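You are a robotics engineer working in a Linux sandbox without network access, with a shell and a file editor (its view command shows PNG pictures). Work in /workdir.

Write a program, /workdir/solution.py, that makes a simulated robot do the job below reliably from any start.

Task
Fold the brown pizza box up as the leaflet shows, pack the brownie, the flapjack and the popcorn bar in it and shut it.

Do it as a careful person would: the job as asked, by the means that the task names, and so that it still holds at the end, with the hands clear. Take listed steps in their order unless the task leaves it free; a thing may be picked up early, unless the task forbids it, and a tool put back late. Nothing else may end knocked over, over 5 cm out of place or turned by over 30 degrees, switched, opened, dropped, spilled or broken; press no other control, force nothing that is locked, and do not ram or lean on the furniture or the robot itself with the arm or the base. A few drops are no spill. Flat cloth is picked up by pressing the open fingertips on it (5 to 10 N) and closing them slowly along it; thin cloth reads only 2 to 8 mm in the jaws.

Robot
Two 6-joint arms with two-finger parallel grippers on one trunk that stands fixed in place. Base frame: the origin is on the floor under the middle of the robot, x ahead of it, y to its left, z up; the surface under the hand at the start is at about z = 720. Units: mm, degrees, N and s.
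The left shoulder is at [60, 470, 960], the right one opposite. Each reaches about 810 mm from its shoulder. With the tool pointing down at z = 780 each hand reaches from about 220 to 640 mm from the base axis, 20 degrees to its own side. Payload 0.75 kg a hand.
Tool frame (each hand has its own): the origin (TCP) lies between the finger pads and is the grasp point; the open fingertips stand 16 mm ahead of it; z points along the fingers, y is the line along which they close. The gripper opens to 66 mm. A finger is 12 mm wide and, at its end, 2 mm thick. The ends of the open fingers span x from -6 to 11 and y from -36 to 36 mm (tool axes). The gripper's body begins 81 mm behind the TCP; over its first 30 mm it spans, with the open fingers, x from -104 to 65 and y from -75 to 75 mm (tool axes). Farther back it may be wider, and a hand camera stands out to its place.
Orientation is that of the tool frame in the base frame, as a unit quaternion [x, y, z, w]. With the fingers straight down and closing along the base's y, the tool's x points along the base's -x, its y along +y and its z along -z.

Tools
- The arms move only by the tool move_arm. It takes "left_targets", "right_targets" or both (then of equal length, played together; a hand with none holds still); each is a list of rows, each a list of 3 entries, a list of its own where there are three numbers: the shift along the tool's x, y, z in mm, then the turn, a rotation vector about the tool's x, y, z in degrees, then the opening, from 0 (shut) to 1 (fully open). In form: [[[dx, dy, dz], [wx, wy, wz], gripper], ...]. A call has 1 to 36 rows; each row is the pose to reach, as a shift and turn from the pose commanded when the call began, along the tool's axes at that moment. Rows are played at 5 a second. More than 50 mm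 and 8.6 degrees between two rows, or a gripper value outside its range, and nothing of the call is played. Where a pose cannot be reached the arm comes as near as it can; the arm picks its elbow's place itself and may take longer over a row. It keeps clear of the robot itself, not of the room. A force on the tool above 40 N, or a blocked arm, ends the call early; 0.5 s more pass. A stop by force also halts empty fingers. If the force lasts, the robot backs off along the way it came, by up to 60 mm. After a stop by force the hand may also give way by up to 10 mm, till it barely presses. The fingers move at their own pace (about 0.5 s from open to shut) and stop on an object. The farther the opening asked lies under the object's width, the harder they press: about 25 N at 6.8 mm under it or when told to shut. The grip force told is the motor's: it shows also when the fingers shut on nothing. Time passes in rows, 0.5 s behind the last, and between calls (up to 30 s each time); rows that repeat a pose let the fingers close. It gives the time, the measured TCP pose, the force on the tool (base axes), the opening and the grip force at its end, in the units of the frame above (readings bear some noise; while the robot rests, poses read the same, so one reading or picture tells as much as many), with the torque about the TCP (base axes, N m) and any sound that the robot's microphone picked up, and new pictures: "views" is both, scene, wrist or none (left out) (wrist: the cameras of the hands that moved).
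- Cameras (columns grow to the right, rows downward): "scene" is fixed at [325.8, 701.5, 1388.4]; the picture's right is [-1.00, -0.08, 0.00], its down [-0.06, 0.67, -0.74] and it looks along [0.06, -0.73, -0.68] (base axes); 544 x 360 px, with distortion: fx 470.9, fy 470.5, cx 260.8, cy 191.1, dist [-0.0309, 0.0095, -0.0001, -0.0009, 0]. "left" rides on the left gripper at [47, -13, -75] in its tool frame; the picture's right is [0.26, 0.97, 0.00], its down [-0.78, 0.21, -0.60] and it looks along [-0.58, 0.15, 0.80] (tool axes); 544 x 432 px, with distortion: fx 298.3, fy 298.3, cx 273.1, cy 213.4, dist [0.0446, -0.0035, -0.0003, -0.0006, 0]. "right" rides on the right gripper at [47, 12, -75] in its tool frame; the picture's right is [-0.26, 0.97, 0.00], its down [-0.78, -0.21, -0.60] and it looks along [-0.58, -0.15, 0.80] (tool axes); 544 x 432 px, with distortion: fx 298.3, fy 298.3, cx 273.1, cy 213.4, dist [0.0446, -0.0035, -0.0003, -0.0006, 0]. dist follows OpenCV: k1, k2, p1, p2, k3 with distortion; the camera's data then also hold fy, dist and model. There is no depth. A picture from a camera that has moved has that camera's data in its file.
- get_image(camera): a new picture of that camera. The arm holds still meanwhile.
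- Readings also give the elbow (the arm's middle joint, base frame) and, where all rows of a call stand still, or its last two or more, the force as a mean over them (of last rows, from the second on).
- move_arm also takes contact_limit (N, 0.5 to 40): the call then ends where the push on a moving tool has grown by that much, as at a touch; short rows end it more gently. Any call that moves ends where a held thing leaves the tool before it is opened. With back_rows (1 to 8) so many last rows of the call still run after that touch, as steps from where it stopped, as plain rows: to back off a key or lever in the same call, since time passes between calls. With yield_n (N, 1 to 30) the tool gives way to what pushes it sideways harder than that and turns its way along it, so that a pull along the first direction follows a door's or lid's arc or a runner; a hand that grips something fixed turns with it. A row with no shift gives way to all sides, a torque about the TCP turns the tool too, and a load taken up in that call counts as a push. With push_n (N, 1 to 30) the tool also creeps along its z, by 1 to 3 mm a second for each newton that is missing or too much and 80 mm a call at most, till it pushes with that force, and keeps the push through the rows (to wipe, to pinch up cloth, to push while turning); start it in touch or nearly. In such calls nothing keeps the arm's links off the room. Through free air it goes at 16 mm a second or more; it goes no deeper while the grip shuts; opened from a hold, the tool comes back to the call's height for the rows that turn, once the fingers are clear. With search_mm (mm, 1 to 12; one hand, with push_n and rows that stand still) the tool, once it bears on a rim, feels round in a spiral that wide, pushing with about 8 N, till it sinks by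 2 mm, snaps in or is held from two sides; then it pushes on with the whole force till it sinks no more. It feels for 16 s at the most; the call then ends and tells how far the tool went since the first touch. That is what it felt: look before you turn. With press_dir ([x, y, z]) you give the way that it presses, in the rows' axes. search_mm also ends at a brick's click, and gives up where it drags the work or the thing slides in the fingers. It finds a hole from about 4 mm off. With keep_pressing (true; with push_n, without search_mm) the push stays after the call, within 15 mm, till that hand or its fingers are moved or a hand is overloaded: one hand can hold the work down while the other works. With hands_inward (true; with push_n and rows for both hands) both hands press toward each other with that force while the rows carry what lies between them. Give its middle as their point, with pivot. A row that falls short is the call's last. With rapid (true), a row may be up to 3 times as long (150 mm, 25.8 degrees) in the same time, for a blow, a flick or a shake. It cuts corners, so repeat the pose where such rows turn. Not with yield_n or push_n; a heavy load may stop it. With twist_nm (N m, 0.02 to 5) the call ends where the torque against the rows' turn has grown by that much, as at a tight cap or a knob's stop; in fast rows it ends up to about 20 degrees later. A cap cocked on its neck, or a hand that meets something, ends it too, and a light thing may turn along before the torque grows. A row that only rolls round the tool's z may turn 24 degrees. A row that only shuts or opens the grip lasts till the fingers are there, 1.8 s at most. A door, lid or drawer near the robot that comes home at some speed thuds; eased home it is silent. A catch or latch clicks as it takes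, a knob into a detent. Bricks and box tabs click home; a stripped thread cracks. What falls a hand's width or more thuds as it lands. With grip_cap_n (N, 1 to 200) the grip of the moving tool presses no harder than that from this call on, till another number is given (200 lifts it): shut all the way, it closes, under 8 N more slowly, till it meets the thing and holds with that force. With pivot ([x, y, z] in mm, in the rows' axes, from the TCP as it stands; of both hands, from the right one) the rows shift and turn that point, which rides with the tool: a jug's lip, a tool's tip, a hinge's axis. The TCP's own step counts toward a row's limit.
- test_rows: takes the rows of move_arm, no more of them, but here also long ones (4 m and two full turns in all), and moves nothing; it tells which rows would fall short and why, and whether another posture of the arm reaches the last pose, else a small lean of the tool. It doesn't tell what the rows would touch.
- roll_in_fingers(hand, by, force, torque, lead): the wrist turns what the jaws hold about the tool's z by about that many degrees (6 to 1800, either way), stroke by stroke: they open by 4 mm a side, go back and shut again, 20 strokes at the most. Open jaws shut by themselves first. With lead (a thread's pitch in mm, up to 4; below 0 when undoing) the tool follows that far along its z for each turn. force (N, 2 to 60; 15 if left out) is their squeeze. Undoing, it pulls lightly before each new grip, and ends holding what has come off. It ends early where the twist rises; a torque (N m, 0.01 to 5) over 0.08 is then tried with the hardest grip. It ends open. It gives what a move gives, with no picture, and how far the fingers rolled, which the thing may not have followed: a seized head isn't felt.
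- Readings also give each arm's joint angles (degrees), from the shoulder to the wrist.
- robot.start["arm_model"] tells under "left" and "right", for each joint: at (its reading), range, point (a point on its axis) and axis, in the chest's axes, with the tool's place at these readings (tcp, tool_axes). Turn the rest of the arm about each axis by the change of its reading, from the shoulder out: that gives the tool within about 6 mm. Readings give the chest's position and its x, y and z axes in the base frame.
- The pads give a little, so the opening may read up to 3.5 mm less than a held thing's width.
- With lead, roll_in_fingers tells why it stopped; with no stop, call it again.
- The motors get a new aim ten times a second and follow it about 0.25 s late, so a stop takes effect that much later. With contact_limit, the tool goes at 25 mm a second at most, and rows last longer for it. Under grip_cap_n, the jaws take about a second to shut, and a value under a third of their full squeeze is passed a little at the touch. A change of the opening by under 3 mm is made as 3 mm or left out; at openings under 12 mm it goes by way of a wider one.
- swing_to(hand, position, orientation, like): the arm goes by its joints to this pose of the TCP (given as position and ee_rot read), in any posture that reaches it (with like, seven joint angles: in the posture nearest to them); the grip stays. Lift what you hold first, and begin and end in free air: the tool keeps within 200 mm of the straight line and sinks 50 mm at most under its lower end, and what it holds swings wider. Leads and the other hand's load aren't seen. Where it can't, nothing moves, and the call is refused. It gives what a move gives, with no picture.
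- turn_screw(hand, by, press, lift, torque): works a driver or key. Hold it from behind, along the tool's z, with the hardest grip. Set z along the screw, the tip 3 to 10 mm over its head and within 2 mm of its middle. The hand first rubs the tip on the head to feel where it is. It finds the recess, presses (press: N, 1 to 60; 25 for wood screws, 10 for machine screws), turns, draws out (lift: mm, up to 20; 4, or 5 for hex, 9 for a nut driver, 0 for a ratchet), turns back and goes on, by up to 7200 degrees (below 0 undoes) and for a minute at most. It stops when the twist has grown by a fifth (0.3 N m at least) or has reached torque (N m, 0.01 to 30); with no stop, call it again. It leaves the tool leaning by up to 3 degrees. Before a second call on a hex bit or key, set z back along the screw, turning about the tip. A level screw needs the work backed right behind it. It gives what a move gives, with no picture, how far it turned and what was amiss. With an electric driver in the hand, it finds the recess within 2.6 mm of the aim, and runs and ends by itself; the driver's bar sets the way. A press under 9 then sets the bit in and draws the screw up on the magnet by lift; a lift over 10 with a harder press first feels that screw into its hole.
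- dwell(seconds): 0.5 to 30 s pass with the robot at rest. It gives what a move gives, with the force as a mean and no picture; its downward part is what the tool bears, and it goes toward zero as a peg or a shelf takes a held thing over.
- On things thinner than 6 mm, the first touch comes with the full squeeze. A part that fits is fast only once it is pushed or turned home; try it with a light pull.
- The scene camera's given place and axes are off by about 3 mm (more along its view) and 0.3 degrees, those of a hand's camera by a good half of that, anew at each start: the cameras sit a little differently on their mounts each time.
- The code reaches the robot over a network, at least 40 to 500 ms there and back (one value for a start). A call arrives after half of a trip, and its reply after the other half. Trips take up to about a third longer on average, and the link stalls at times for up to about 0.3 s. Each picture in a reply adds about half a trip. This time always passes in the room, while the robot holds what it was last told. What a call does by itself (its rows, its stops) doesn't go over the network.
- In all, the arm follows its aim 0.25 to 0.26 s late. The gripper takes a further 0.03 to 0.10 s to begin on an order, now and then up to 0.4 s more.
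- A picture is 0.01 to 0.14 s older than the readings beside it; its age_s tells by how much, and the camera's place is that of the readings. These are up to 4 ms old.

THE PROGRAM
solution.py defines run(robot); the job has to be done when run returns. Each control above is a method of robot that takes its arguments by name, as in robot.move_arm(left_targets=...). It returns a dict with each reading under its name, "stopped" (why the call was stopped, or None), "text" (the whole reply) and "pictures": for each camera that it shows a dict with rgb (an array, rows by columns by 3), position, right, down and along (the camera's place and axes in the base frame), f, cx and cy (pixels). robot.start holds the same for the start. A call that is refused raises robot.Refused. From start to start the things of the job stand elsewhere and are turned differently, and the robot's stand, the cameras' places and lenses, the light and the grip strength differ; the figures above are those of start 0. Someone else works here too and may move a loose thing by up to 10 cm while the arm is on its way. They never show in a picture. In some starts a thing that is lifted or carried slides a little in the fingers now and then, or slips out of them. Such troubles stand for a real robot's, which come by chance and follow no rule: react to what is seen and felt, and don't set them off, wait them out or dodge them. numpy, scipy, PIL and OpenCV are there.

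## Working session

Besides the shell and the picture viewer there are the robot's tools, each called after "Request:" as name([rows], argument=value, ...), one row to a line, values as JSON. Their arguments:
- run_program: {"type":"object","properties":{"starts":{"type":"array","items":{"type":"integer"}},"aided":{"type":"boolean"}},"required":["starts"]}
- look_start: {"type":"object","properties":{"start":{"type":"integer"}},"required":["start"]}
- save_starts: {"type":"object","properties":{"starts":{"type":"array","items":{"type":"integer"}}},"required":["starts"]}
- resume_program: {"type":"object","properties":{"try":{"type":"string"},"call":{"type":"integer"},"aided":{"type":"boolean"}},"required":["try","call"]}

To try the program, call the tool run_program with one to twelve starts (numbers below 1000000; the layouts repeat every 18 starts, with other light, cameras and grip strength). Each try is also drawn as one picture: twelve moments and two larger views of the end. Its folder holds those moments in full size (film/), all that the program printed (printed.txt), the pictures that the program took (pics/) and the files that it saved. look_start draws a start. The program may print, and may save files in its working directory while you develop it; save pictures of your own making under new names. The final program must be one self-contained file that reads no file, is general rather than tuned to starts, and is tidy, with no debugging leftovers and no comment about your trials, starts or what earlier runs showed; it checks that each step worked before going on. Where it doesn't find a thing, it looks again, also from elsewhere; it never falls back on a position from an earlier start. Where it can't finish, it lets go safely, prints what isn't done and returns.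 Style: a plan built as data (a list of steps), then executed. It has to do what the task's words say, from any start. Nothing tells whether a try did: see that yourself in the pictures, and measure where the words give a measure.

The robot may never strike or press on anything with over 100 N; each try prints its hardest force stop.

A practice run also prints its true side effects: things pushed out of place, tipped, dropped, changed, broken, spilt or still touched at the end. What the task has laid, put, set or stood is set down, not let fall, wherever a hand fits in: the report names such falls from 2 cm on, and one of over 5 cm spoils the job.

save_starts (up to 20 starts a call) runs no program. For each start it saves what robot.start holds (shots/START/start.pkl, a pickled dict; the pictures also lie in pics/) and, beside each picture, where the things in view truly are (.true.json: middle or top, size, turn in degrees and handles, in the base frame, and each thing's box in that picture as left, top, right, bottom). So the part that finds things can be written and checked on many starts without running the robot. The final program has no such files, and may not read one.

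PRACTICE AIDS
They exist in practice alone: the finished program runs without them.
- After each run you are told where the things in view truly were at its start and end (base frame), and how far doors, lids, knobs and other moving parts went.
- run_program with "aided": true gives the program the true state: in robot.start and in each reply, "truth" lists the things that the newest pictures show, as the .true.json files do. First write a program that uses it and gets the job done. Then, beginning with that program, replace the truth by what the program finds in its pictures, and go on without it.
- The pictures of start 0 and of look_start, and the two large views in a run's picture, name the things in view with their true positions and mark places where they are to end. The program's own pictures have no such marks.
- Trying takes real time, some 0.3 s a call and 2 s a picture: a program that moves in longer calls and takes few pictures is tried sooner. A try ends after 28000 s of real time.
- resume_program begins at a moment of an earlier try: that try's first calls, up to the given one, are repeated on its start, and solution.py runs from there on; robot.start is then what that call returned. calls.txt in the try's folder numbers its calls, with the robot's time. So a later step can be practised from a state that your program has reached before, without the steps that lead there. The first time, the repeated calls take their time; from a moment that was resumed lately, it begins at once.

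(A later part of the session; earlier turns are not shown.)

```bash
cd /workdir; cat src/p7_fold.py
```

```text
# -------------------------------------------------------------- manoeuvres

def rest_angle(bent):
    """The angle that a crease springs back to."""
    return max(0.6 * (bent - 14), 0)


Way = namedtuple("Way", "number ease hand how hold")
OWN_SIDE = {"left": -90, "right": 90}


def between(keys, step):
    """Rows of angles that lead from key to key, by at most this step."""
    keys = np.array(keys, float)
    return np.vstack([keys[0]] + [np.linspace(a, b, int(np.ceil(abs(b - a).max() / step)) + 1)[1:]
                                  for a, b in zip(keys, keys[1:])])


def slide(box, stops):
    """The box on its way from place (x, y, yaw) to place."""
    return [Box(np.r_[stage / (1, 1, 6), box.state[3:]])
            for stage in between(np.array([box.state[:3], *stops]) * (1, 1, 6), 22)]


def letting_go(hand, pose):
    loose = pose.but(push=(0, 0, 0))
    up = raised(hand, loose.but(opening=30), 105)
    return [loose, loose.but(2 * Z), loose.but(2 * Z, opening=30), up, up.but(opening=FULL_OPEN)]


def other_hand(hand):
    return HANDS[hand == "left"]


class Manoeuvre:
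    """A piece of work for one hand, which can be done in several ways.

    choices() lists the ways, best first; poses() gives the poses of one of them, beginning with the
    one from which the hand looks. All but the first `away` of them go with the box.
    """
    tries, away, failed, wants_room, least_ease, giving_way = 9, 0, (), True, 0.5, {}

    def holder(self, hand):
        """How this other hand holds the box meanwhile, if it has to."""
        return None

    def ranges(self, box):
        """The angles between which the hinges that it moves may end."""
        return {}

    def aim(self, job, hands):
        job.look(hands, {}, slid=3)

    def settle_for_less(self):
        """Where there is no room, tight ways will have to do, and those that have failed before."""
        self.failed, self.least_ease = (), self.least_ease * (1 if self.failed else 0.5)

    def recover(self, job):
        job.let_go()
        job.look(CAMERAS, self.ranges(job.box))


class Pin(Manoeuvre):
    """Shut fingers pin the bottom to the table."""

    def __init__(self, hand, places, press=18):
        self.hand, self.places, self.press = hand, places, press

    def choices(self, box):
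        away, card = OWN_SIDE[self.hand], box_points(box)
        for place, lean, off, closing in product(self.places, (20, 34), (0, 35, -35), (90, -90, 0, 180)):
            how = vec(*place, CARD), hand_rot(away + off + closing, lean, away + off)
            if clearance(self.hand, Pose.at(box, *how, 0), card[card[:, 2] > TABLE_Z + 15]) > 2:
                yield self.hand, how

    def poses(self, box, place, rot):
        down = Pose.at(box, place, rot, 0)
        return [down.but(92 * Z, opening=FULL_OPEN), down.but(17 * Z), down, down.but(push=-self.press * Z)]

    def perform(self, job, hand, how):
        _, above, *down = self.poses(job.box, *how)
        job.rig.move({hand: [above]}, pace=15, free=True)
        job.rig.move({hand: down}, pace=6)
        job.release = {hand: [down[0], raised(hand, down[0], 105).but(opening=FULL_OPEN)]}


class Clamp(Manoeuvre):
    """The fingers take a standing side by its rim, and lean it out so that its ears clear the floor."""
    LEANING = 81.0

    def __init__(self, hands, sides):
        self.hands, self.sides = hands, sides

    def choices(self, box):
        for lean, v, hand, side, closing in product((15, 30, 42), (50, 15), self.hands, self.sides, (0, 180)):
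            yield hand, (side, v * sin(OWN_SIDE[hand]), hand_rot(closing, lean, OWN_SIDE[hand]))

    def grip(self, box, side, v, rot):
        sign = np.sign(PANELS[INDEX[side]].corners[0, 0])
        return Pose.at(box, box.on_panel(side, sign * (SIDE_U + 35), v), turn(Y, sign * (86 - box[side])) @ rot, 0)

    def poses(self, box, side, *how):
        grip, leaning, upright = (self.grip(box.folded({side: angle}), side, *how)
                                  for angle in (box[side], min(box[side], self.LEANING), 93))
        return [grip.but(65 * Z, opening=FULL_OPEN), grip.but(opening=36), grip, grip.but(push=-10 * Z),
                leaning.but(push=-10 * Z), Pose(upright.pos, grip.rot, 0, -10 * Z)]

    def perform(self, job, hand, how):
        _, around, *way, upright = self.poses(job.box, *how)
        job.rig.move({hand: [around]}, pace=15, free=True)
        job.rig.move({hand: way}, pace=12)
        job.release = {hand: [upright] * 2 + letting_go(hand, upright)}


class Carry(Clamp):
    """Slides the box over the table by a standing side."""
    wants_room = False

    def __init__(self, sides, stops):
        super().__init__(HANDS[::-1], sides)
        self.stops = stops

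    def poses(self, box, *how):
        return super().poses(box, *how)[:3] + [self.grip(stage, *how).but(Z) for stage in slide(box, self.stops)]

    def perform(self, job, hand, how):
        _, around, *way = self.poses(job.box, *how)
        job.rig.move({hand: [around]}, pace=15, free=True)
        job.rig.move({hand: way}, pace=12, carrying=True)
        job.rig.tracker.expect(slide(job.box, self.stops)[-1], [0])
        job.finish(hand, letting_go(hand, way[-1]), {})


class Look(Manoeuvre):
    """Aims a hand's camera at a point, with the fingertips at a given height above it."""

    def __init__(self, hand, target, height, rots):
        self.hand, self.target, self.height, self.rots = hand, target, height, rots

    @staticmethod
    def along(hand, target, height, toward):
        """The look about along this bearing."""
        home = bearing(SHOULDER[hand] - target)
        return Look(hand, target, height, [hand_rot(toward + off + 90, lean, home)
                                           for lean, off in product((0, 20, 35), (0, 30, -30, 60, -60, 100, -100))])

    def choices(self, box):
        return ((self.hand, (rot,)) for rot in self.rots)

    def poses(self, box, rot):
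        sight = rot @ (-0.5, 0, 1)
        return [Pose(self.target + sight * self.height / sight[2] - rot @ TIP, rot, FULL_OPEN)]


class Drag(Manoeuvre):
    """Both open fingertips press on the bottom and slide the box over the table."""
    wants_room, PRESS, OPENING = False, 13.0, FULL_OPEN

    def __init__(self, stops=()):
        self.stops = stops

    def stages(self, box):
        return slide(box, self.stops)

    def choices(self, box):
        for lean, hand, v, off, closing in product((0, 22), HANDS[::-1], (0, 40, -40), (0, 35, -35), (90, -90)):
            yield hand, (vec(0, v, CARD), hand_rot(OWN_SIDE[hand] + off + closing, lean, OWN_SIDE[hand] + off))

    def poses(self, box, tip, rot):
        return ([Pose.at(box, tip + 87 * Z, rot, FULL_OPEN)]
                + [Pose.at(stage, tip, rot, self.OPENING) for stage in self.stages(box)])

    def perform(self, job, hand, how):
        _, *way = self.poses(job.box, *how)
        job.rig.move({hand: [way[0].but(12 * Z)]}, pace=15, free=True)
        job.rig.move({hand: [way[0], way[0].but(push=-self.PRESS * Z)]}, pace=6, hold=1)
        job.rig.move({hand: [b.but(push=self.PRESS * (0.4 * unit(b.pos - a.pos) - Z)) for a, b in zip(way, way[1:])]},
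                     pace=10)
        job.rig.tracker.expect(self.stages(job.box)[-1], [0])
        job.finish(hand, [way[-1].but(push=-self.PRESS * Z), way[-1], raised(hand, way[-1], 150).but(0, FULL_OPEN)], {})


class Swivel(Drag):
    """Shut fingers push a blank that lies much askew round by its edge, while the other hand pins its middle."""
    wants_room, PRESS, OPENING = True, 6.0, 0

    def holder(self, hand):
        return Pin(hand, [(0, 0)], 5)

    @staticmethod
    def lack(box):
        return np.clip(box.yaw, 170, 206) - box.yaw

    def done(self, job):
        return abs(self.lack(job.box)) < 8 or self.tries < 4

    def stages(self, box):
        return slide(box, [box.state[:3] + (self.lack(box) + 6 * np.sign(self.lack(box))) * Z])

    def choices(self, box):
        for lean, off, closing in product((10, 25), (0, 35, -35), (90, -90)):
            yield "left", (vec(-95 * np.sign(self.lack(box)), -168, 0), hand_rot(closing, lean, OWN_SIDE["left"] + off))


class Crease(Manoeuvre):
    """One fingertip pins the card behind a crease. The hand rolls about it and closes, so that the
    other finger takes the panel's edge up and over. Each stroke leaves the panel standing higher."""
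    tries, caught, TILT, ROLL, PRESS = 28, False, 2.5, 35.0, 20.0

    def __init__(self, hinges, wanted, bend=172):
        self.hinges, self.wanted, self.bend = hinges, wanted, bend
        first, last = (PANELS[INDEX[hinges[k]]] for k in (0, -1))
        self.out = -first.outward[-1]
        reach = (last.corners - first.corners[0]) @ self.out
        self.width = reach.max()
        self.middle = last.corners[reach > self.width - 1].mean(0) - self.width * self.out + CARD / 2 * Z

    def angle(self, box):
        return sum(box[name] for name in self.hinges)

    def start(self, box):
        """The panel counts as flat until the jaws have been felt to take its edge up."""
        return self.angle(box) * (self.angle(box) > (13 if self.caught else 28))

    def done(self, job):
        return self.angle(job.box) + job.box["front"] * ("top" in self.hinges) >= self.wanted

    def ranges(self, box):
        start, name = self.start(box), self.hinges[0]
        if start:
            return {name: (box[name] - 10, max(start, rest_angle(self.stroke(start)[1][-1][0])) + 20)}
        return {name: (18 if self.caught and self.width < 45 else -2, max(box[name] + 15, 32))}

    def stroke(self, start):
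        """How far behind the crease the pin stands, and the panel's angle, the roll and the opening in turn."""
        behind = FULL_OPEN - (4.5 if self.width > 45 else 6) - self.width * (cos(start) + 0.03 * sin(start))
        behind, roll, stages = min(behind, self.width + 10), -self.TILT, []
        end = 120 if start < 52 else self.bend + 7 * (start >= 80)
        for angle in start + np.r_[0, 0.9, 1.8, 3, 4.8, 7, 10, np.linspace(13, end - start, int(end - start) // 6)]:
            along, outward = vec(cos(angle), sin(angle)), vec(sin(angle), -cos(angle))
            edge = vec(behind, -CARD / 2) + CARD / 2 * outward + self.width * along
            if not stages:
                depth = edge @ (-sin(roll), cos(roll)) if start < 45 else 14
            if not stages or angle < 84 + max(roll for _, roll, _ in stages):
                if stages and angle - roll > 55 and depth > 10:
                    depth -= 0.55 * (angle - stages[-1][0])
                roll = np.clip(bearing(edge) - np.degrees(np.arcsin(depth / np.linalg.norm(edge))), roll, self.ROLL)
                opening, depth = edge @ (cos(roll), sin(roll)), edge @ (-sin(roll), cos(roll))
                stages.append((angle, roll, opening - 0.1 * depth))
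                if roll >= self.ROLL - 3 * (start == 0) and angle - roll < 47:
                    break
            else:
                tip = edge - depth * along
                stages.append((angle, bearing(tip), np.linalg.norm(tip)))
        return behind, stages

    def choices(self, box):
        for along, hand, flip in product((0, 20, -20, 40, -40), HANDS[::-1], (1, -1)):
            if len(self.hinges) == 1 or abs(along) <= 20:
                yield hand, (along, flip)

    def pose(self, box, how, behind, roll, opening):
        along, flip = how
        sideways = np.cross(Z, self.out)
        rot = turn(sideways, -roll) @ np.column_stack([flip * sideways, flip * self.out, -Z])
        pin = self.middle + along * sideways - behind * self.out
        return Pose.at(box, pin + opening / 2 * flip * rot[:, 1], rot, opening)

    def poses(self, box, *how):
        behind, stages = self.stroke(self.start(box))
        down = self.pose(box, how, behind, -self.TILT, FULL_OPEN)
        return ([down.but(Z * (35 + self.width * sin(min(self.angle(box), 90)))), down]
                + [self.pose(box, how, behind, roll, opening) for _, roll, opening in stages[6:]])

    def perform(self, job, hand, how):
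        box, rig, start = job.box, job.rig, self.start(job.box)
        behind, stages = self.stroke(start)
        down, out = self.poses(box, *how)[1], box.axes @ self.out
        toward = unit((SHOULDER[hand] - down.pos)[:2]) @ out[:2]
        wedging, slack = max(toward, 0) / self.ROLL, max(-toward, 0) * (start < 45)

        def pressed(angle, roll, opening, squeeze):
            """An arm presses harder of itself while it stretches, and less while it draws in."""
            inward = np.interp(angle, (25, 60, 140, 170), (0, 4, 5, 0)) if start else 6 - 2 * slack
            return self.pose(box, how, behind, roll, opening).but(
                0, max(opening - squeeze, 0), (11 * wedging * roll - 10 * slack - self.PRESS) * Z - inward * out)

        rig.move({hand: [down.but(12 * Z)]}, pace=15, free=True)
        rig.move({hand: [down, down.but(push=-self.PRESS * Z)]}, pace=6, hold=1)
        squeeze = FULL_OPEN if start == 0 else 12 if start < 45 else 4
        closing = [down.but(0, max(stages[0][2] - squeeze, 0), -(self.PRESS + 3 * slack) * Z)] * 2
        if start < 45:
            rig.move({hand: closing + [pressed(*stage, squeeze) for stage in stages[:4]]}, grip_cap_n=6)
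        if 0 < start < 45:
            squeeze = np.clip(stages[3][2] - rig.measured(hand).opening + 3, 1, 9)
        rig.move({hand: [pressed(*stage, squeeze) for stage in stages[4 * (start < 45):]]},
                 pace=6, hold=20 * (start > 75 or len(self.hinges) > 1), grip_cap_n=12 if start else 8.5)
        width = rig.measured(hand).opening
        self.caught = start > 0 or (width > 35 and rig.reply[hand + "_gripper_force"] > 2)
        behind -= (stages[-1][2] - width) / 2
        back = [(roll, opening + 4) for angle, roll, opening in stages[::-2] if angle > 121] or [(stages[-1][1], width)]
        back = [self.pose(box, how, behind, *stage).but(push=8 * (wedging * stage[0] - 1) * Z)
                for stage in between(back + [(back[-1][0] - 5, FULL_OPEN)], 9)]
        rig.arms[hand].pose.opening = back[0].opening = width + 4
        aslant = Look(hand, box.to_base(self.middle - 15 * self.out), 110,
                      [self.pose(box, how, 0, roll, 0).rot for roll in (24, 30, 16, -16)])
        job.finish(hand, back + [back[-1].but(45 * Z, push=(0, 0, 0)), down.but(100 * Z)], self.ranges(box), aslant)
        self.wanted -= start > max(self.wanted - 8, 70)


class Sweep(Manoeuvre):
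    """A finger takes a panel round its crease, well past the angle that it is to keep."""

    def __init__(self, name, wanted, bend):
        self.name, self.wanted, self.bend = name, wanted, bend
        self.side, self.signs = PANELS[INDEX[name]].parent, np.sign(PANELS[INDEX[name]].corners[0, :2])

    def done(self, job):
        return job.box[self.name] >= self.wanted

    def ranges(self, box):
        return {self.name: (max(box[self.name] - 25, min(box[self.name], 0) - 2), 110)}

    def second_look(self, box, hand):
< truncated lines 325-467 >
...b.finish(hand, [last] * 2 + [raised(hand, last, 110), raised(hand, last.but(opening=FULL_OPEN), 140)],
                   self.ranges(job.box))

    @staticmethod
    def tuck(rig, hand, low, way):
        """Closes the jaws on the double wall; tells whether they have it."""
        for _ in range(4):
            rig.move({hand: [low.but(push=-5 * Z)]}, pace=5, hold=2)
            lack = np.clip((rig.measured(hand).pos - low.pos)[2], -3, 9)
            rig.move({hand: [low.but(push=-(5 + lack) * Z)]}, hold=10)
            rig.move({hand: [pose.but(opening=max(pose.opening - 12, 0)) for pose in way]}, pace=2, hold=2)
            if rig.measured(hand).opening < 13:
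                break
        return rig.measured(hand).opening > 4.5

    @staticmethod
    def seat(rig, hand, tight, seated, backward):
        """Shut on the double wall, the hand rolls so that the inner finger works the tabs down till they click."""
        for push in (14, 24, 24, 28, 14, 28, 28, 28):
            rig.move({hand: [tight.but(0, 0, -4 * backward)] * 3 + [seated.but(0, 0, -4 * backward - push * Z)]},
                     pace=2, hold=push // 3)
            if rig.clicks:
                break
            rig.move({hand: [seated.but(opening=0), seated.but(opening=14), tight.but(-Z, 14)]}, pace=6)


class Prise(Manoeuvre):
    """The fingers take a standing wing lightly and bend the lid up, so that a finger can get under it."""
    ARC = [(7, 5), (14, 10), (24, 10), (34, 10), (44, 10)]

    def holder(self, hand):
        return Pin(hand, [(u, v) for v, u in product((-20, -35), (0, 35, -35))])

    def done(self, job):
        return job.box.on_panel("lid", 0, FLAP_V)[2] >= 24

    def ranges(self, box):
        return {"back": (0, 34), "lid": (-2, 25)}

    def choices(self, box):
        for pitch, tilt, wing, flip in product((0, -12), (4, 14, -6), ("near wing", "far wing"), (0, 180)):
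            yield "right", (wing, pitch, tilt, flip)

    def poses(self, box, wing, pitch, tilt, flip):
        sign = np.sign(PANELS[INDEX[wing]].corners[0, 0])
        way = [Pose.at(box, box.folded({"back": back, "lid": lid, wing: 99}).on_panel(wing, sign * (WING_U + 24), 265),
                       turn(X, pitch + (back + lid) / 2) @ turn(Y, -sign * tilt) @ hand_rot(flip), 0)
               for back, lid in [(box["back"], box["lid"])] + self.ARC]
        return [way[0].but(65 * Z, opening=FULL_OPEN), way[0].but(opening=30)] + way

    def perform(self, job, hand, how):
        _, around, *way = self.poses(job.box, *how)
        job.rig.move({hand: [around]}, pace=15, free=True)
        job.rig.move({hand: way[:1]}, hold=8, grip_cap_n=8)
        job.rig.move({hand: way}, pace=9, hold=15, carrying=True)
        job.rig.move({hand: way[:-5:-1]}, pace=12)
        loose = way[-4].but(opening=30)
        job.finish(hand, [loose] * 2 + [loose.but(-40 * loose.rot[:, 2]), loose.but(-80 * loose.rot[:, 2], FULL_OPEN)],
                   self.ranges(job.box))


class Lid(Manoeuvre):
    """The outer finger of the open hand takes the lid's far edge along the arc of its two creases."""

    def __init__(self, wanted, arc):
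        self.wanted, self.arc = wanted, arc

    def holder(self, hand):
        return Prise().holder(hand) if self.wanted < 90 else None

    def done(self, job):
        return job.box["back"] + job.box["lid"] >= self.wanted

    def ranges(self, box):
        return {"back": (0, self.arc[-1][0] + 3), "lid": (-2, max(self.arc[-1][1] + 5, 30))}

    def choices(self, box):
        for tilt, pitch, u, flip in product((10, 20), (0, 15), (0, 25), (90, -90)):
            yield "right", (u, turn(X, -tilt) @ hand_rot(flip, pitch))

    def poses(self, box, u, rot):
        start = vec(box["back"], box["lid"])
        depth = min(box.on_panel("lid", u, FLAP_V)[2] - 5, 22)
        finger, poses = FULL_OPEN / 2 * rot[:, 1] * np.sign(rot[1, 1]), []
        for back, lid in between([start, *np.maximum(self.arc, np.minimum(start + 14, (80, 88)))], 4):
            slope = back + lid
            overlap = np.interp(slope, (45, 70), (3, 0))
            edge = box.folded({"back": back, "lid": lid}).on_panel("lid", u, FLAP_V + CARD / 2 - overlap, -CARD / 2)
            tip = edge - depth * turn(X, max(slope, 75))[:, 1]
            push = turn(X, slope) @ (0, -overlap, np.interp(slope, (172, 180), (1, 9)))
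            poses.append(Pose.at(box, tip - finger, rot, FULL_OPEN, push))
        before = poses[0].but(14 * box.axes @ turn(X, max(start.sum() - 90, 0))[:, 1], push=(0, 0, 0))
        return [before.but(55 * Z), before] + poses

    def perform(self, job, hand, how):
        _, before, *way = self.poses(job.box, *how)
        job.rig.move({hand: [before]}, pace=15, free=True)
        job.rig.move({hand: way}, pace=9, hold=5)
        back = [pose.but(push=(0, 0, 0)) for pose in way[:-min(len(way), 13):-2]]
        job.finish(hand, back + [back[-1].but(50 * Z)], self.ranges(job.box),
                   Look.along("left", job.box.to_base((0, -30, 0)), 190, job.box.yaw + 90))


class Tuck(Manoeuvre):
    """Both fingertips keep the box from sliding forward, and are then at hand to push the flap in."""
    ready = pushing = None

    def choices(self, box):
        for lean, closing in product((45, 35, 55), (0, 180)):
            yield "left", (hand_rot(closing, lean, OWN_SIDE["left"]),)

    def poses(self, box, rot):
        return [Pose.at(box, vec(0, v - WALL_V, z), rot, FULL_OPEN)
                for v, z in ((-10, 140), (-18, 30), (-6, 30), (-18, 66), (12, 66))]

    def perform(self, job, hand, how):
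        _, near, touching, self.ready, self.pushing = self.poses(job.box, *how)
        job.rig.move({hand: [near]}, pace=15, free=True)
        job.rig.move({hand: [touching]}, pace=6)
        job.release = {hand: [self.ready, raised(hand, self.ready, 150)]}


class Shut(Manoeuvre):
    """Shut fingers take the lid over and work their way to its middle. They wait while the flap, which
    would land on the front wall, is tucked in, and then press the lid home until its creases have set."""
    ARC, giving_way = [(86, 14), (90, 60), (90, 74)], {"back": 90, "lid": 90}

    def __init__(self):
        self.tuck = Tuck()

    def holder(self, hand):
        return self.tuck

    def done(self, job):
        return job.box["back"] + job.box["lid"] >= 171.5 + self.tries / 2

    def ranges(self, box):
        return {"back": (20, 91), "lid": (-2, 95)}

    def choices(self, box):
        for lean, off, closing in product((30, 38, 24), (0, 25, -25), (90, -90, 0, 180)):
            yield "right", (hand_rot(OWN_SIDE["right"] + off + closing, lean, OWN_SIDE["right"] + off),)

    @staticmethod
    def pose(box, rot, back, lid):
        edge = box.folded({"back": back, "lid": lid}).on_panel("lid", 0, FLAP_V, -CARD / 2 - 1)
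        slope = max(back + lid, 88)
        return Pose.at(box, edge - np.interp(slope, (88, 125), (25, 85)) * turn(X, slope)[:, 1], rot, 0)

    def poses(self, box, rot):
        start = vec(box["back"], box["lid"])
        arc = np.maximum(self.ARC, np.minimum(start + 8, self.ARC[-1])) if start.sum() < 167 else []
        poses = [self.pose(box, rot, *angles) for angles in between([start, *arc], 4)]
        before = poses[0].but(-22 * box.axes @ turn(X, max(start.sum(), 90))[:, 2])
        return [before.but(55 * Z, FULL_OPEN), before] + poses + [self.pose(box, rot, 90, 90)]

    def perform(self, job, hand, how):
        above, before, *arc, home = self.poses(job.box, *how)
        job.rig.move({hand: [above.but(opening=0)] * 3 + [before]}, pace=15, free=True)
        if len(arc) > 1:
            for part in (arc[:-12], arc[-12:-5], arc[-5:-2], arc[-2:]):
                job.rig.move({hand: part}, pace=9, free=True)
        if len(arc) == 1 or self.tuck_in(job, hand, how):
            for rows in (50, 20):
                job.rig.move({hand: [home.but(push=-12 * Z)]}, pace=2, hold=rows)
                job.rig.move({hand: [home, home.but(14 * Z)]}, pace=3)
        last = job.rig.arms[hand].pose
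        job.finish(hand, [raised(hand, last, 200), raised(hand, last.but(opening=FULL_OPEN), 230)], self.ranges(job.box))

    def tuck_in(self, job, hand, how):
        """Lowers the lid while the other hand pushes the flap; tells whether that has passed the wall."""
        rig, tuck = job.rig, self.tuck
        rig.move({"left": [tuck.ready]}, pace=12, free=True)
        for farther, lids in ((0, (77, 79, 81)), (4, [81]), (8, [81])):
            rig.move({"left": [tuck.pushing.but(farther * job.box.axes[:, 1])]}, pace=5)
            for lid in lids:
                rig.move({hand: [self.pose(job.box, *how, 90, lid)]}, pace=3, free=True)
            passed = rig.measured(hand).pos[2] < rig.arms[hand].pose.pos[2] + 3.5
            if passed:
                break
        rig.move({"left": [tuck.ready]}, pace=12)
        return passed


class Pack(Manoeuvre):
    """The left hand takes a bar gently by its long sides and sets it down across the box."""
    away = 2
    GRIP, OPEN, TIP_HEIGHT, LIFT = 4.0, 56.0, 10.0, 68.0
    SLANTS, PITCHES = (0, 10, -10, 16, -16, 21, -21), (0, 15, -15, 25, -25, 36, -36)

    def __init__(self, name, v):
        self.name, self.v, self.bar, self.grasp, self.foot = name, v, None, None, None

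    def done(self, job):
        """The bar is to lie in its place; the more tries that takes, the farther off it may be."""
        self.bar = job.bars[self.name]
        return bool(np.all(abs(job.box.to_box(self.bar.top)[:, :2] - (0, self.v)) < (76, 40 - self.tries)))

    def aim(self, job, hands):
        job.find_bar(self.name)

    def choices(self, box):
        for slant, roll, pitch, take, put in product(self.SLANTS, (0, 10, 18), self.PITCHES, (0, 180), (0, 180)):
            if roll == 0 or self.v > 0:
                yield "left", (hand_rot(90, pitch), turn(X, slant) @ turn(Z, take), turn(X, roll) @ turn(Z, put))

    @classmethod
    def taking(cls, bar, rot):
        """The hand above the bar, and with its jaws around it."""
        around = Pose.at(bar, max(cls.TIP_HEIGHT, 4 + cls.OPEN / 2 * abs(rot[2, 1])) * Z, rot, cls.OPEN)
        return [around.but(80 * Z, opening=FULL_OPEN), around]

    def poses(self, box, rot, take, put):
        foot = vec(0, self.v, CARD + BAR[1] / 2 * abs(put[2, 1]))
        down = Pose.at(box, foot + self.TIP_HEIGHT * put[:, 2], put @ rot, 0)
        return [*self.taking(self.bar, take @ rot), down.but(self.LIFT * Z), down]

    def perform(self, job, hand, how):
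        rig = job.rig
        _, around, over, _ = self.poses(job.box, *how)
        rig.move({hand: [around.but(25 * Z)]}, pace=15, free=True)
        rig.move({hand: [around]}, pace=8)
        self.grasp = Pose.at(self.bar, self.TIP_HEIGHT * Z, how[1] @ how[0], 0)
        self.foot = (self.bar.top - BAR * Z - self.grasp.pos) @ self.grasp.rot
        rig.move({hand: [self.grasp]}, hold=8, grip_cap_n=self.GRIP)
        self.carry(rig, over)
        held = over.pos + block((-75, 75), (-24, 24), (-8, 36)) @ over.rot.T
        if not rig.tracker.locate(rig.views(*HANDS, screens=[held]), {}, 3) and self.tries > 5:
            raise Trouble("the box is no longer where it was")
        self.set_down(rig, self.poses(job.box, *how)[-1])
        job.look([hand, "scene"], {})
        job.find_bar(self.name, sure=0.4)

    def holds(self, rig):
        """Whether the jaws have the bar, which is taken to have come as far as the hand."""
        now = rig.measured("left")
        self.bar.put(vec(*(now.pos + now.rot @ TIP)[:2], bearing(now.rot[:, 0])))
        return 15 < now.opening < self.OPEN - 6

    def carry(self, rig, goal):
        arm = rig.arms["left"]
        up = arm.pose.but(Z * max(goal.pos[2] - arm.pose.pos[2], 0))
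        high = [raised("left", pose, self.LIFT - (self.foot @ pose.rot[2]).min()) for pose in arm.swing(up, goal)]
        for way in ([arm.pose.but(10 * Z)], [up] + high):
            rig.move({"left": way}, pace=18, free=len(way) > 1, carrying=True)
            if not self.holds(rig):
                raise Trouble(f"the jaws do not hold the {self.name}")

    def set_down(self, rig, down):
        rig.move({"left": [down.but(20 * Z)]}, pace=12, free=True, carrying=True)
        rig.move({"left": [down, down.but(push=-1.5 * Z)]}, pace=6)
        self.holds(rig)
        self.grasp, loose = None, down.but(opening=max(rig.measured("left").opening, BAR[1]) + 6)
        out = loose.but(-50 * loose.rot[:, 2])
        rig.move({"left": [loose] * 5 + [out, raised("left", out, 125).but(opening=FULL_OPEN)]}, pace=12, free=True)

    def recover(self, job):
        """A bar that is still in the jaws goes back to where it lay."""
        if self.grasp and self.holds(job.rig):
            with suppress(Trouble):
                self.carry(job.rig, self.grasp.but(self.LIFT * Z))
                self.set_down(job.rig, self.grasp)
        self.grasp = None
        super().recover(job)
        job.find_bar(self.name)


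class Nudge(Manoeuvre):
    """Both fingertips push a bar that the hand cannot take sideways, to where it can."""
    tries, away, wants_room, least_ease = 4, 3, False, 0.05

    def __init__(self, name):
        self.name, self.bar, self.shifts = name, None, []

    def ease(self, job, shift):
        bar, obstacles, best = copy(self.bar), job.obstacles(job.box, self), 0
        bar.put(bar.place + shift * bar.axes[:, 1])
        for slant, pitch, closing in product(Pack.SLANTS, Pack.PITCHES, (90, -90)):
            if best < 1:
                poses = Pack.taking(bar, turn(X, slant) @ hand_rot(closing, pitch))
                best = max(best, job.room.ease(job.rig.arms["left"], poses, *obstacles, least=best))
        return best

    def done(self, job):
        self.bar = job.bars[self.name]
        if self.ease(job, 0) > 0.6:
            return True
        self.shifts = [1.4 * shift for shift in (12, -12, 25, -25, 45, -45, 70, -70) if self.ease(job, shift) > 0.6]
        return False

    def aim(self, job, hands):
        job.find_bar(self.name)

    def choices(self, box):
        return (("left", how) for how in product(self.shifts, (0, 20, 35, 42, 46, 50, 55), (0, 180)))

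    def poses(self, box, shift, lean, closing):
        sign = np.sign(shift)
        before, after = (Pose.at(self.bar, vec(0, way - sign * (BAR[1] / 2 + 5 + 0.2 * angle), 16),
                                 hand_rot(closing, angle, sign * 90), FULL_OPEN)
                         for way, angle in ((-3 * sign, lean), (shift, 0.7 * lean)))
        return [before.but(60 * Z), before, after]

    def perform(self, job, hand, how):
        _, before, after = self.poses(job.box, *how)
        job.rig.move({hand: [before]}, pace=12, free=True)
        job.rig.move({hand: [after, after.toward(before, 0.15)]}, pace=6)
        self.bar.put(self.bar.place + how[0] * self.bar.axes[:, 1])
        job.rig.move({hand: [raised(hand, job.rig.arms[hand].pose, 110)]}, pace=15, free=True)
        job.find_bar(self.name)
```

```bash
cd /workdir; sed -n 322,492p src/p7_fold.py
```

```text
        return {self.name: (max(box[self.name] - 25, min(box[self.name], 0) - 2), 110)}

    def second_look(self, box, hand):
        return None

    def perform(self, job, hand, how):
        start = job.box[self.name]
        above, *way = self.poses(job.box, *how)
        job.rig.move({hand: [above.but(opening=way[0].opening)] * 2 + way[:1]}, pace=15, free=True)
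        self.overbend(job.rig, hand, way, start)
        back = [pose.but(push=(0, 0, 0)) for pose in way[:-9:-1]]
        up = raised(hand, back[-1], 90)
        job.finish(hand, back + [up, raised(hand, up.but(opening=FULL_OPEN), 130)], self.ranges(job.box),
                   self.second_look(job.box, hand))
        self.wanted -= start > self.wanted - 8


class Side(Sweep):
    """The outer finger of the open hand lifts a side by its raised edge and pulls it over."""

    def holder(self, hand):
        return Pin(hand, [(-u * self.signs[0], v * sin(OWN_SIDE[hand])) for u, v in ((20, 25), (40, 45), (20, 65))])

    def ranges(self, box):
        return {**super().ranges(box), **{panel.name: (-48, 4) for panel in PANELS if panel.parent == self.name}}

    def second_look(self, box, hand):
        return Look.along(hand, box.to_base((SIDE_U * self.signs[0], 0, 25)), 125, box.yaw + 90 - 90 * self.signs[0])

    def choices(self, box):
        for tilt, hand, lean, v, closing in product((10, 0), HANDS[::-1], (10, 25), (25, 50, 0), (180, 0)):
            rot = turn(Y, tilt * self.signs[0]) @ hand_rot(closing, lean, OWN_SIDE[hand])
            yield hand, (v * sin(OWN_SIDE[hand]), rot)

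    def poses(self, box, v, rot):
        out, start, poses = self.signs[0] * X, box[self.name], []
        finger = FULL_OPEN / 2 * rot[:, 1] * np.sign(rot[:, 1] @ out)
        for angle in np.linspace(start, self.bend + 3 * (start > 70), 15):
            along, inward = cos(angle) * out + sin(angle) * Z, cos(angle) * Z - sin(angle) * out
            edge = SIDE_U * out + vec(0, v, CARD / 2) + WALL * along - CARD / 2 * inward
            depth = np.interp(angle, (50, 90, 147), (np.clip(WALL * sin(start) - 3 - 0.1 * (angle - start), 5, 15), 15, 11))
            tip = edge - depth * (cos(max(angle, 76)) * out + sin(max(angle, 76)) * Z)
            push = np.interp(angle - start, (0, 15, 90), (0, 4, 7)) * inward - 2 * (angle < 50) * along
            poses.append(Pose.at(box, tip - finger, rot, FULL_OPEN, push - np.interp(angle, (125, 144), (0, 12)) * Z))
        before = poses[0].but(14 * box.axes @ out, push=(0, 0, 0))
        return [before.but(55 * Z), before] + poses

    def overbend(self, rig, hand, way, start):
        """The ears resist the last degrees, so the finger's height is corrected, and the crease given time."""
        rig.move({hand: way}, pace=8, hold=1)
        for rows in (3, 8, 30):
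            lack = np.clip((rig.measured(hand).pos - way[-1].pos)[2], 0, 5)
            rig.move({hand: [way[-1].but(push=rig.arms[hand].pose.push - lack * Z)]}, hold=rows)


class Ear(Sweep):
    """Shut fingers sweep an ear round until it nearly touches its side."""

    def holder(self, hand):
        return Clamp([hand], [self.side])

    def choices(self, box):
        hand = "left" if self.signs[1] < 0 else "right"
        for lean, off, closing in product((8, 20, 30), (0, 40, -40), (90, -90, 0, 180)):
            yield hand, (hand_rot(OWN_SIDE[hand] + off + closing, lean, OWN_SIDE[hand] + off),)

    def poses(self, box, rot):
        section = (block((-11, 13), (-12, 12), [-6]) - TIP) @ rot.T
        poses = []
        for angle in np.linspace(box[self.name] - 16 if box[self.name] > 15 else -52, self.bend, 16):
            stage = box.folded({self.name: angle, self.side: min(box[self.side], Clamp.LEANING)})
            rim, face = (stage.on_panel(self.name, *self.signs * (134, EAR_V + 30), above) for above in (0, 1))
            inward = face - rim
            tip = rim + 22 * rot[:, 2]
            tip -= inward * (max((section @ inward).max(), 4) + (tip - rim) @ inward + CARD / 2)
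            poses.append(Pose.at(box, tip, rot, 0, inward * 1.5 * bool(poses)))
        return [poses[0].but(60 * Z, opening=FULL_OPEN)] + poses

    def overbend(self, rig, hand, way, start):
        rig.move({hand: way}, pace=8, hold=25 if start > 65 else 5)


class Lock(Manoeuvre):
    """One finger lifts the front and pushes the inner wall over and down, the other backs the front
    wall. They then take the double wall low down and close with a lift, so that the tabs pass over
    the floor and drop into their slots."""
    latched, HINGES = False, ("front", "top", "inner")
    ARC = [(10, 32, 12), (45, 68, 14), (62, 70, 12), (76, 70, 12), (83, 84, 12), (87, 96, 22), (89, 96, 48)]
    TUCK = [(89, 96, 58, -7), (90, 80, 84, -2), (90, 68, 104, 3), (90, 68, 112, 5), (90, 90, 90, -7)]

    def holder(self, hand):
        return Pin(hand, [(u, 45) for u in (0, 35, -35)])

    def done(self, job):
        self.latched = job.rig.clicks > 0
        return self.latched

    def ranges(self, box):
        return {name: (89, 90) if self.latched else (0, 98) for name in self.HINGES}

    def choices(self, box):
        for pitch, u, flip in product((0, 12, -12), (0, 20, -20), (90, -90)):
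            yield "left", (u, hand_rot(flip, pitch), np.interp(self.least_ease, (0.1, 0.5), (10, 26)))

    def pose(self, box, u, rot, angles, depth, lean):
        """The inner finger lies this deep on the inner wall, the outer one near the front wall."""
        stage, slope = box.folded(dict(zip(self.HINGES, angles))), sum(angles)
        face = max(slope, 80)
        tip = stage.on_panel("inner", u, INNER_EDGE, -CARD / 2) - depth * vec(0, -cos(face), sin(face))
        across, inward = vec(0, cos(lean), sin(lean)), vec(0, sin(angles[0]), cos(angles[0]))
        backing = (tip - stage.on_panel("front", u, -WALL_V, -CARD / 2)) @ inward / (across @ inward)
        opening = min(backing + np.interp(angles[0], (50, 70), (20, 2)), np.interp(slope, (80, 135), (0, 60)))
        push = np.interp(slope, (50, 150, 210, 250), (3, 3, 5, 0)) * vec(0, sin(np.clip(slope, 80, 150)), cos(slope))
        return Pose.at(box, tip - (opening / 2 + 2 * (slope < 140)) * across, turn(X, lean) @ rot, opening, push)

    def poses(self, box, u, rot, first_lean):
        start = [box[name] for name in self.HINGES]
        depth = np.clip(box.on_panel("inner", u, INNER_EDGE)[2] - 4, 4, 16)
        poses = [self.pose(box, u, rot, angles, depth,
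                           np.interp(angles.sum(), (80, 140, 175, 235), (first_lean, 42, 36, 0)))
                 for angles in between(np.maximum([start, *self.ARC], start), 7)]
        poses += [self.pose(box, u, rot, angles, 6, lean) for *angles, lean in self.TUCK]
        before = poses[0].but(-12 * box.axes[:, 1], push=(0, 0, 0))
        return [before.but(60 * Z, opening=FULL_OPEN), before] + poses

    def perform(self, job, hand, how):
        rig = job.rig
        above, before, *way = self.poses(job.box, *how)
        low, *tuck, seat = way[-len(self.TUCK):]
        rig.move({hand: [above.but(opening=before.opening)] * 3 + [before]}, pace=15, free=True, grip_cap_n=200)
        arc = way[:-len(self.TUCK)]
        for part in (arc[:-8], arc[-8:-6], arc[-6:-4], arc[-4:]):
            rig.move({hand: part}, pace=6)
            if rig.measured(hand).pos[2] > rig.arms[hand].pose.pos[2] + 13:
                break
        else:
            job.withdraw_holder()
            if self.tuck(rig, hand, low, [pose.but(5 * Z) for pose in tuck]):
                self.seat(rig, hand, tuck[-1].but(3 * Z), seat, job.box.axes[:, 1])
        last = rig.arms[hand].pose.but(opening=max(rig.arms[hand].pose.opening, 22), push=(0, 0, 0))
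        if self.done(job):
            ridge = Pose.at(job.box, vec(how[0], 5.5 - WALL_V, WALL + CARD), how[1], 0)
            rig.move({hand: [last] * 2 + [ridge.but(16 * Z, 22)] + [ridge.but(16 * Z)] * 2}, pace=14)
            rig.move({hand: [ridge, ridge.but(push=-20 * Z)]}, pace=6, hold=4)
            last = ridge
        job.finish(hand, [last] * 2 + [raised(hand, last, 110), raised(hand, last.but(opening=FULL_OPEN), 140)],
                   self.ranges(job.box))

    @staticmethod
    def tuck(rig, hand, low, way):
        """Closes the jaws on the double wall; tells whether they have it."""
        for _ in range(4):
            rig.move({hand: [low.but(push=-5 * Z)]}, pace=5, hold=2)
            lack = np.clip((rig.measured(hand).pos - low.pos)[2], -3, 9)
            rig.move({hand: [low.but(push=-(5 + lack) * Z)]}, hold=10)
            rig.move({hand: [pose.but(opening=max(pose.opening - 12, 0)) for pose in way]}, pace=2, hold=2)
            if rig.measured(hand).opening < 13:
                break
        return rig.measured(hand).opening > 4.5

    @staticmethod
    def seat(rig, hand, tight, seated, backward):
        """Shut on the double wall, the hand rolls so that the inner finger works the tabs down till they click."""
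        for push in (14, 24, 24, 28, 14, 28, 28, 28):
            rig.move({hand: [tight.but(0, 0, -4 * backward)] * 3 + [seated.but(0, 0, -4 * backward - push * Z)]},
                     pace=2, hold=push // 3)
            if rig.clicks:
                break
            rig.move({hand: [seated.but(opening=0), seated.but(opening=14), tight.but(-Z, 14)]}, pace=6)
```

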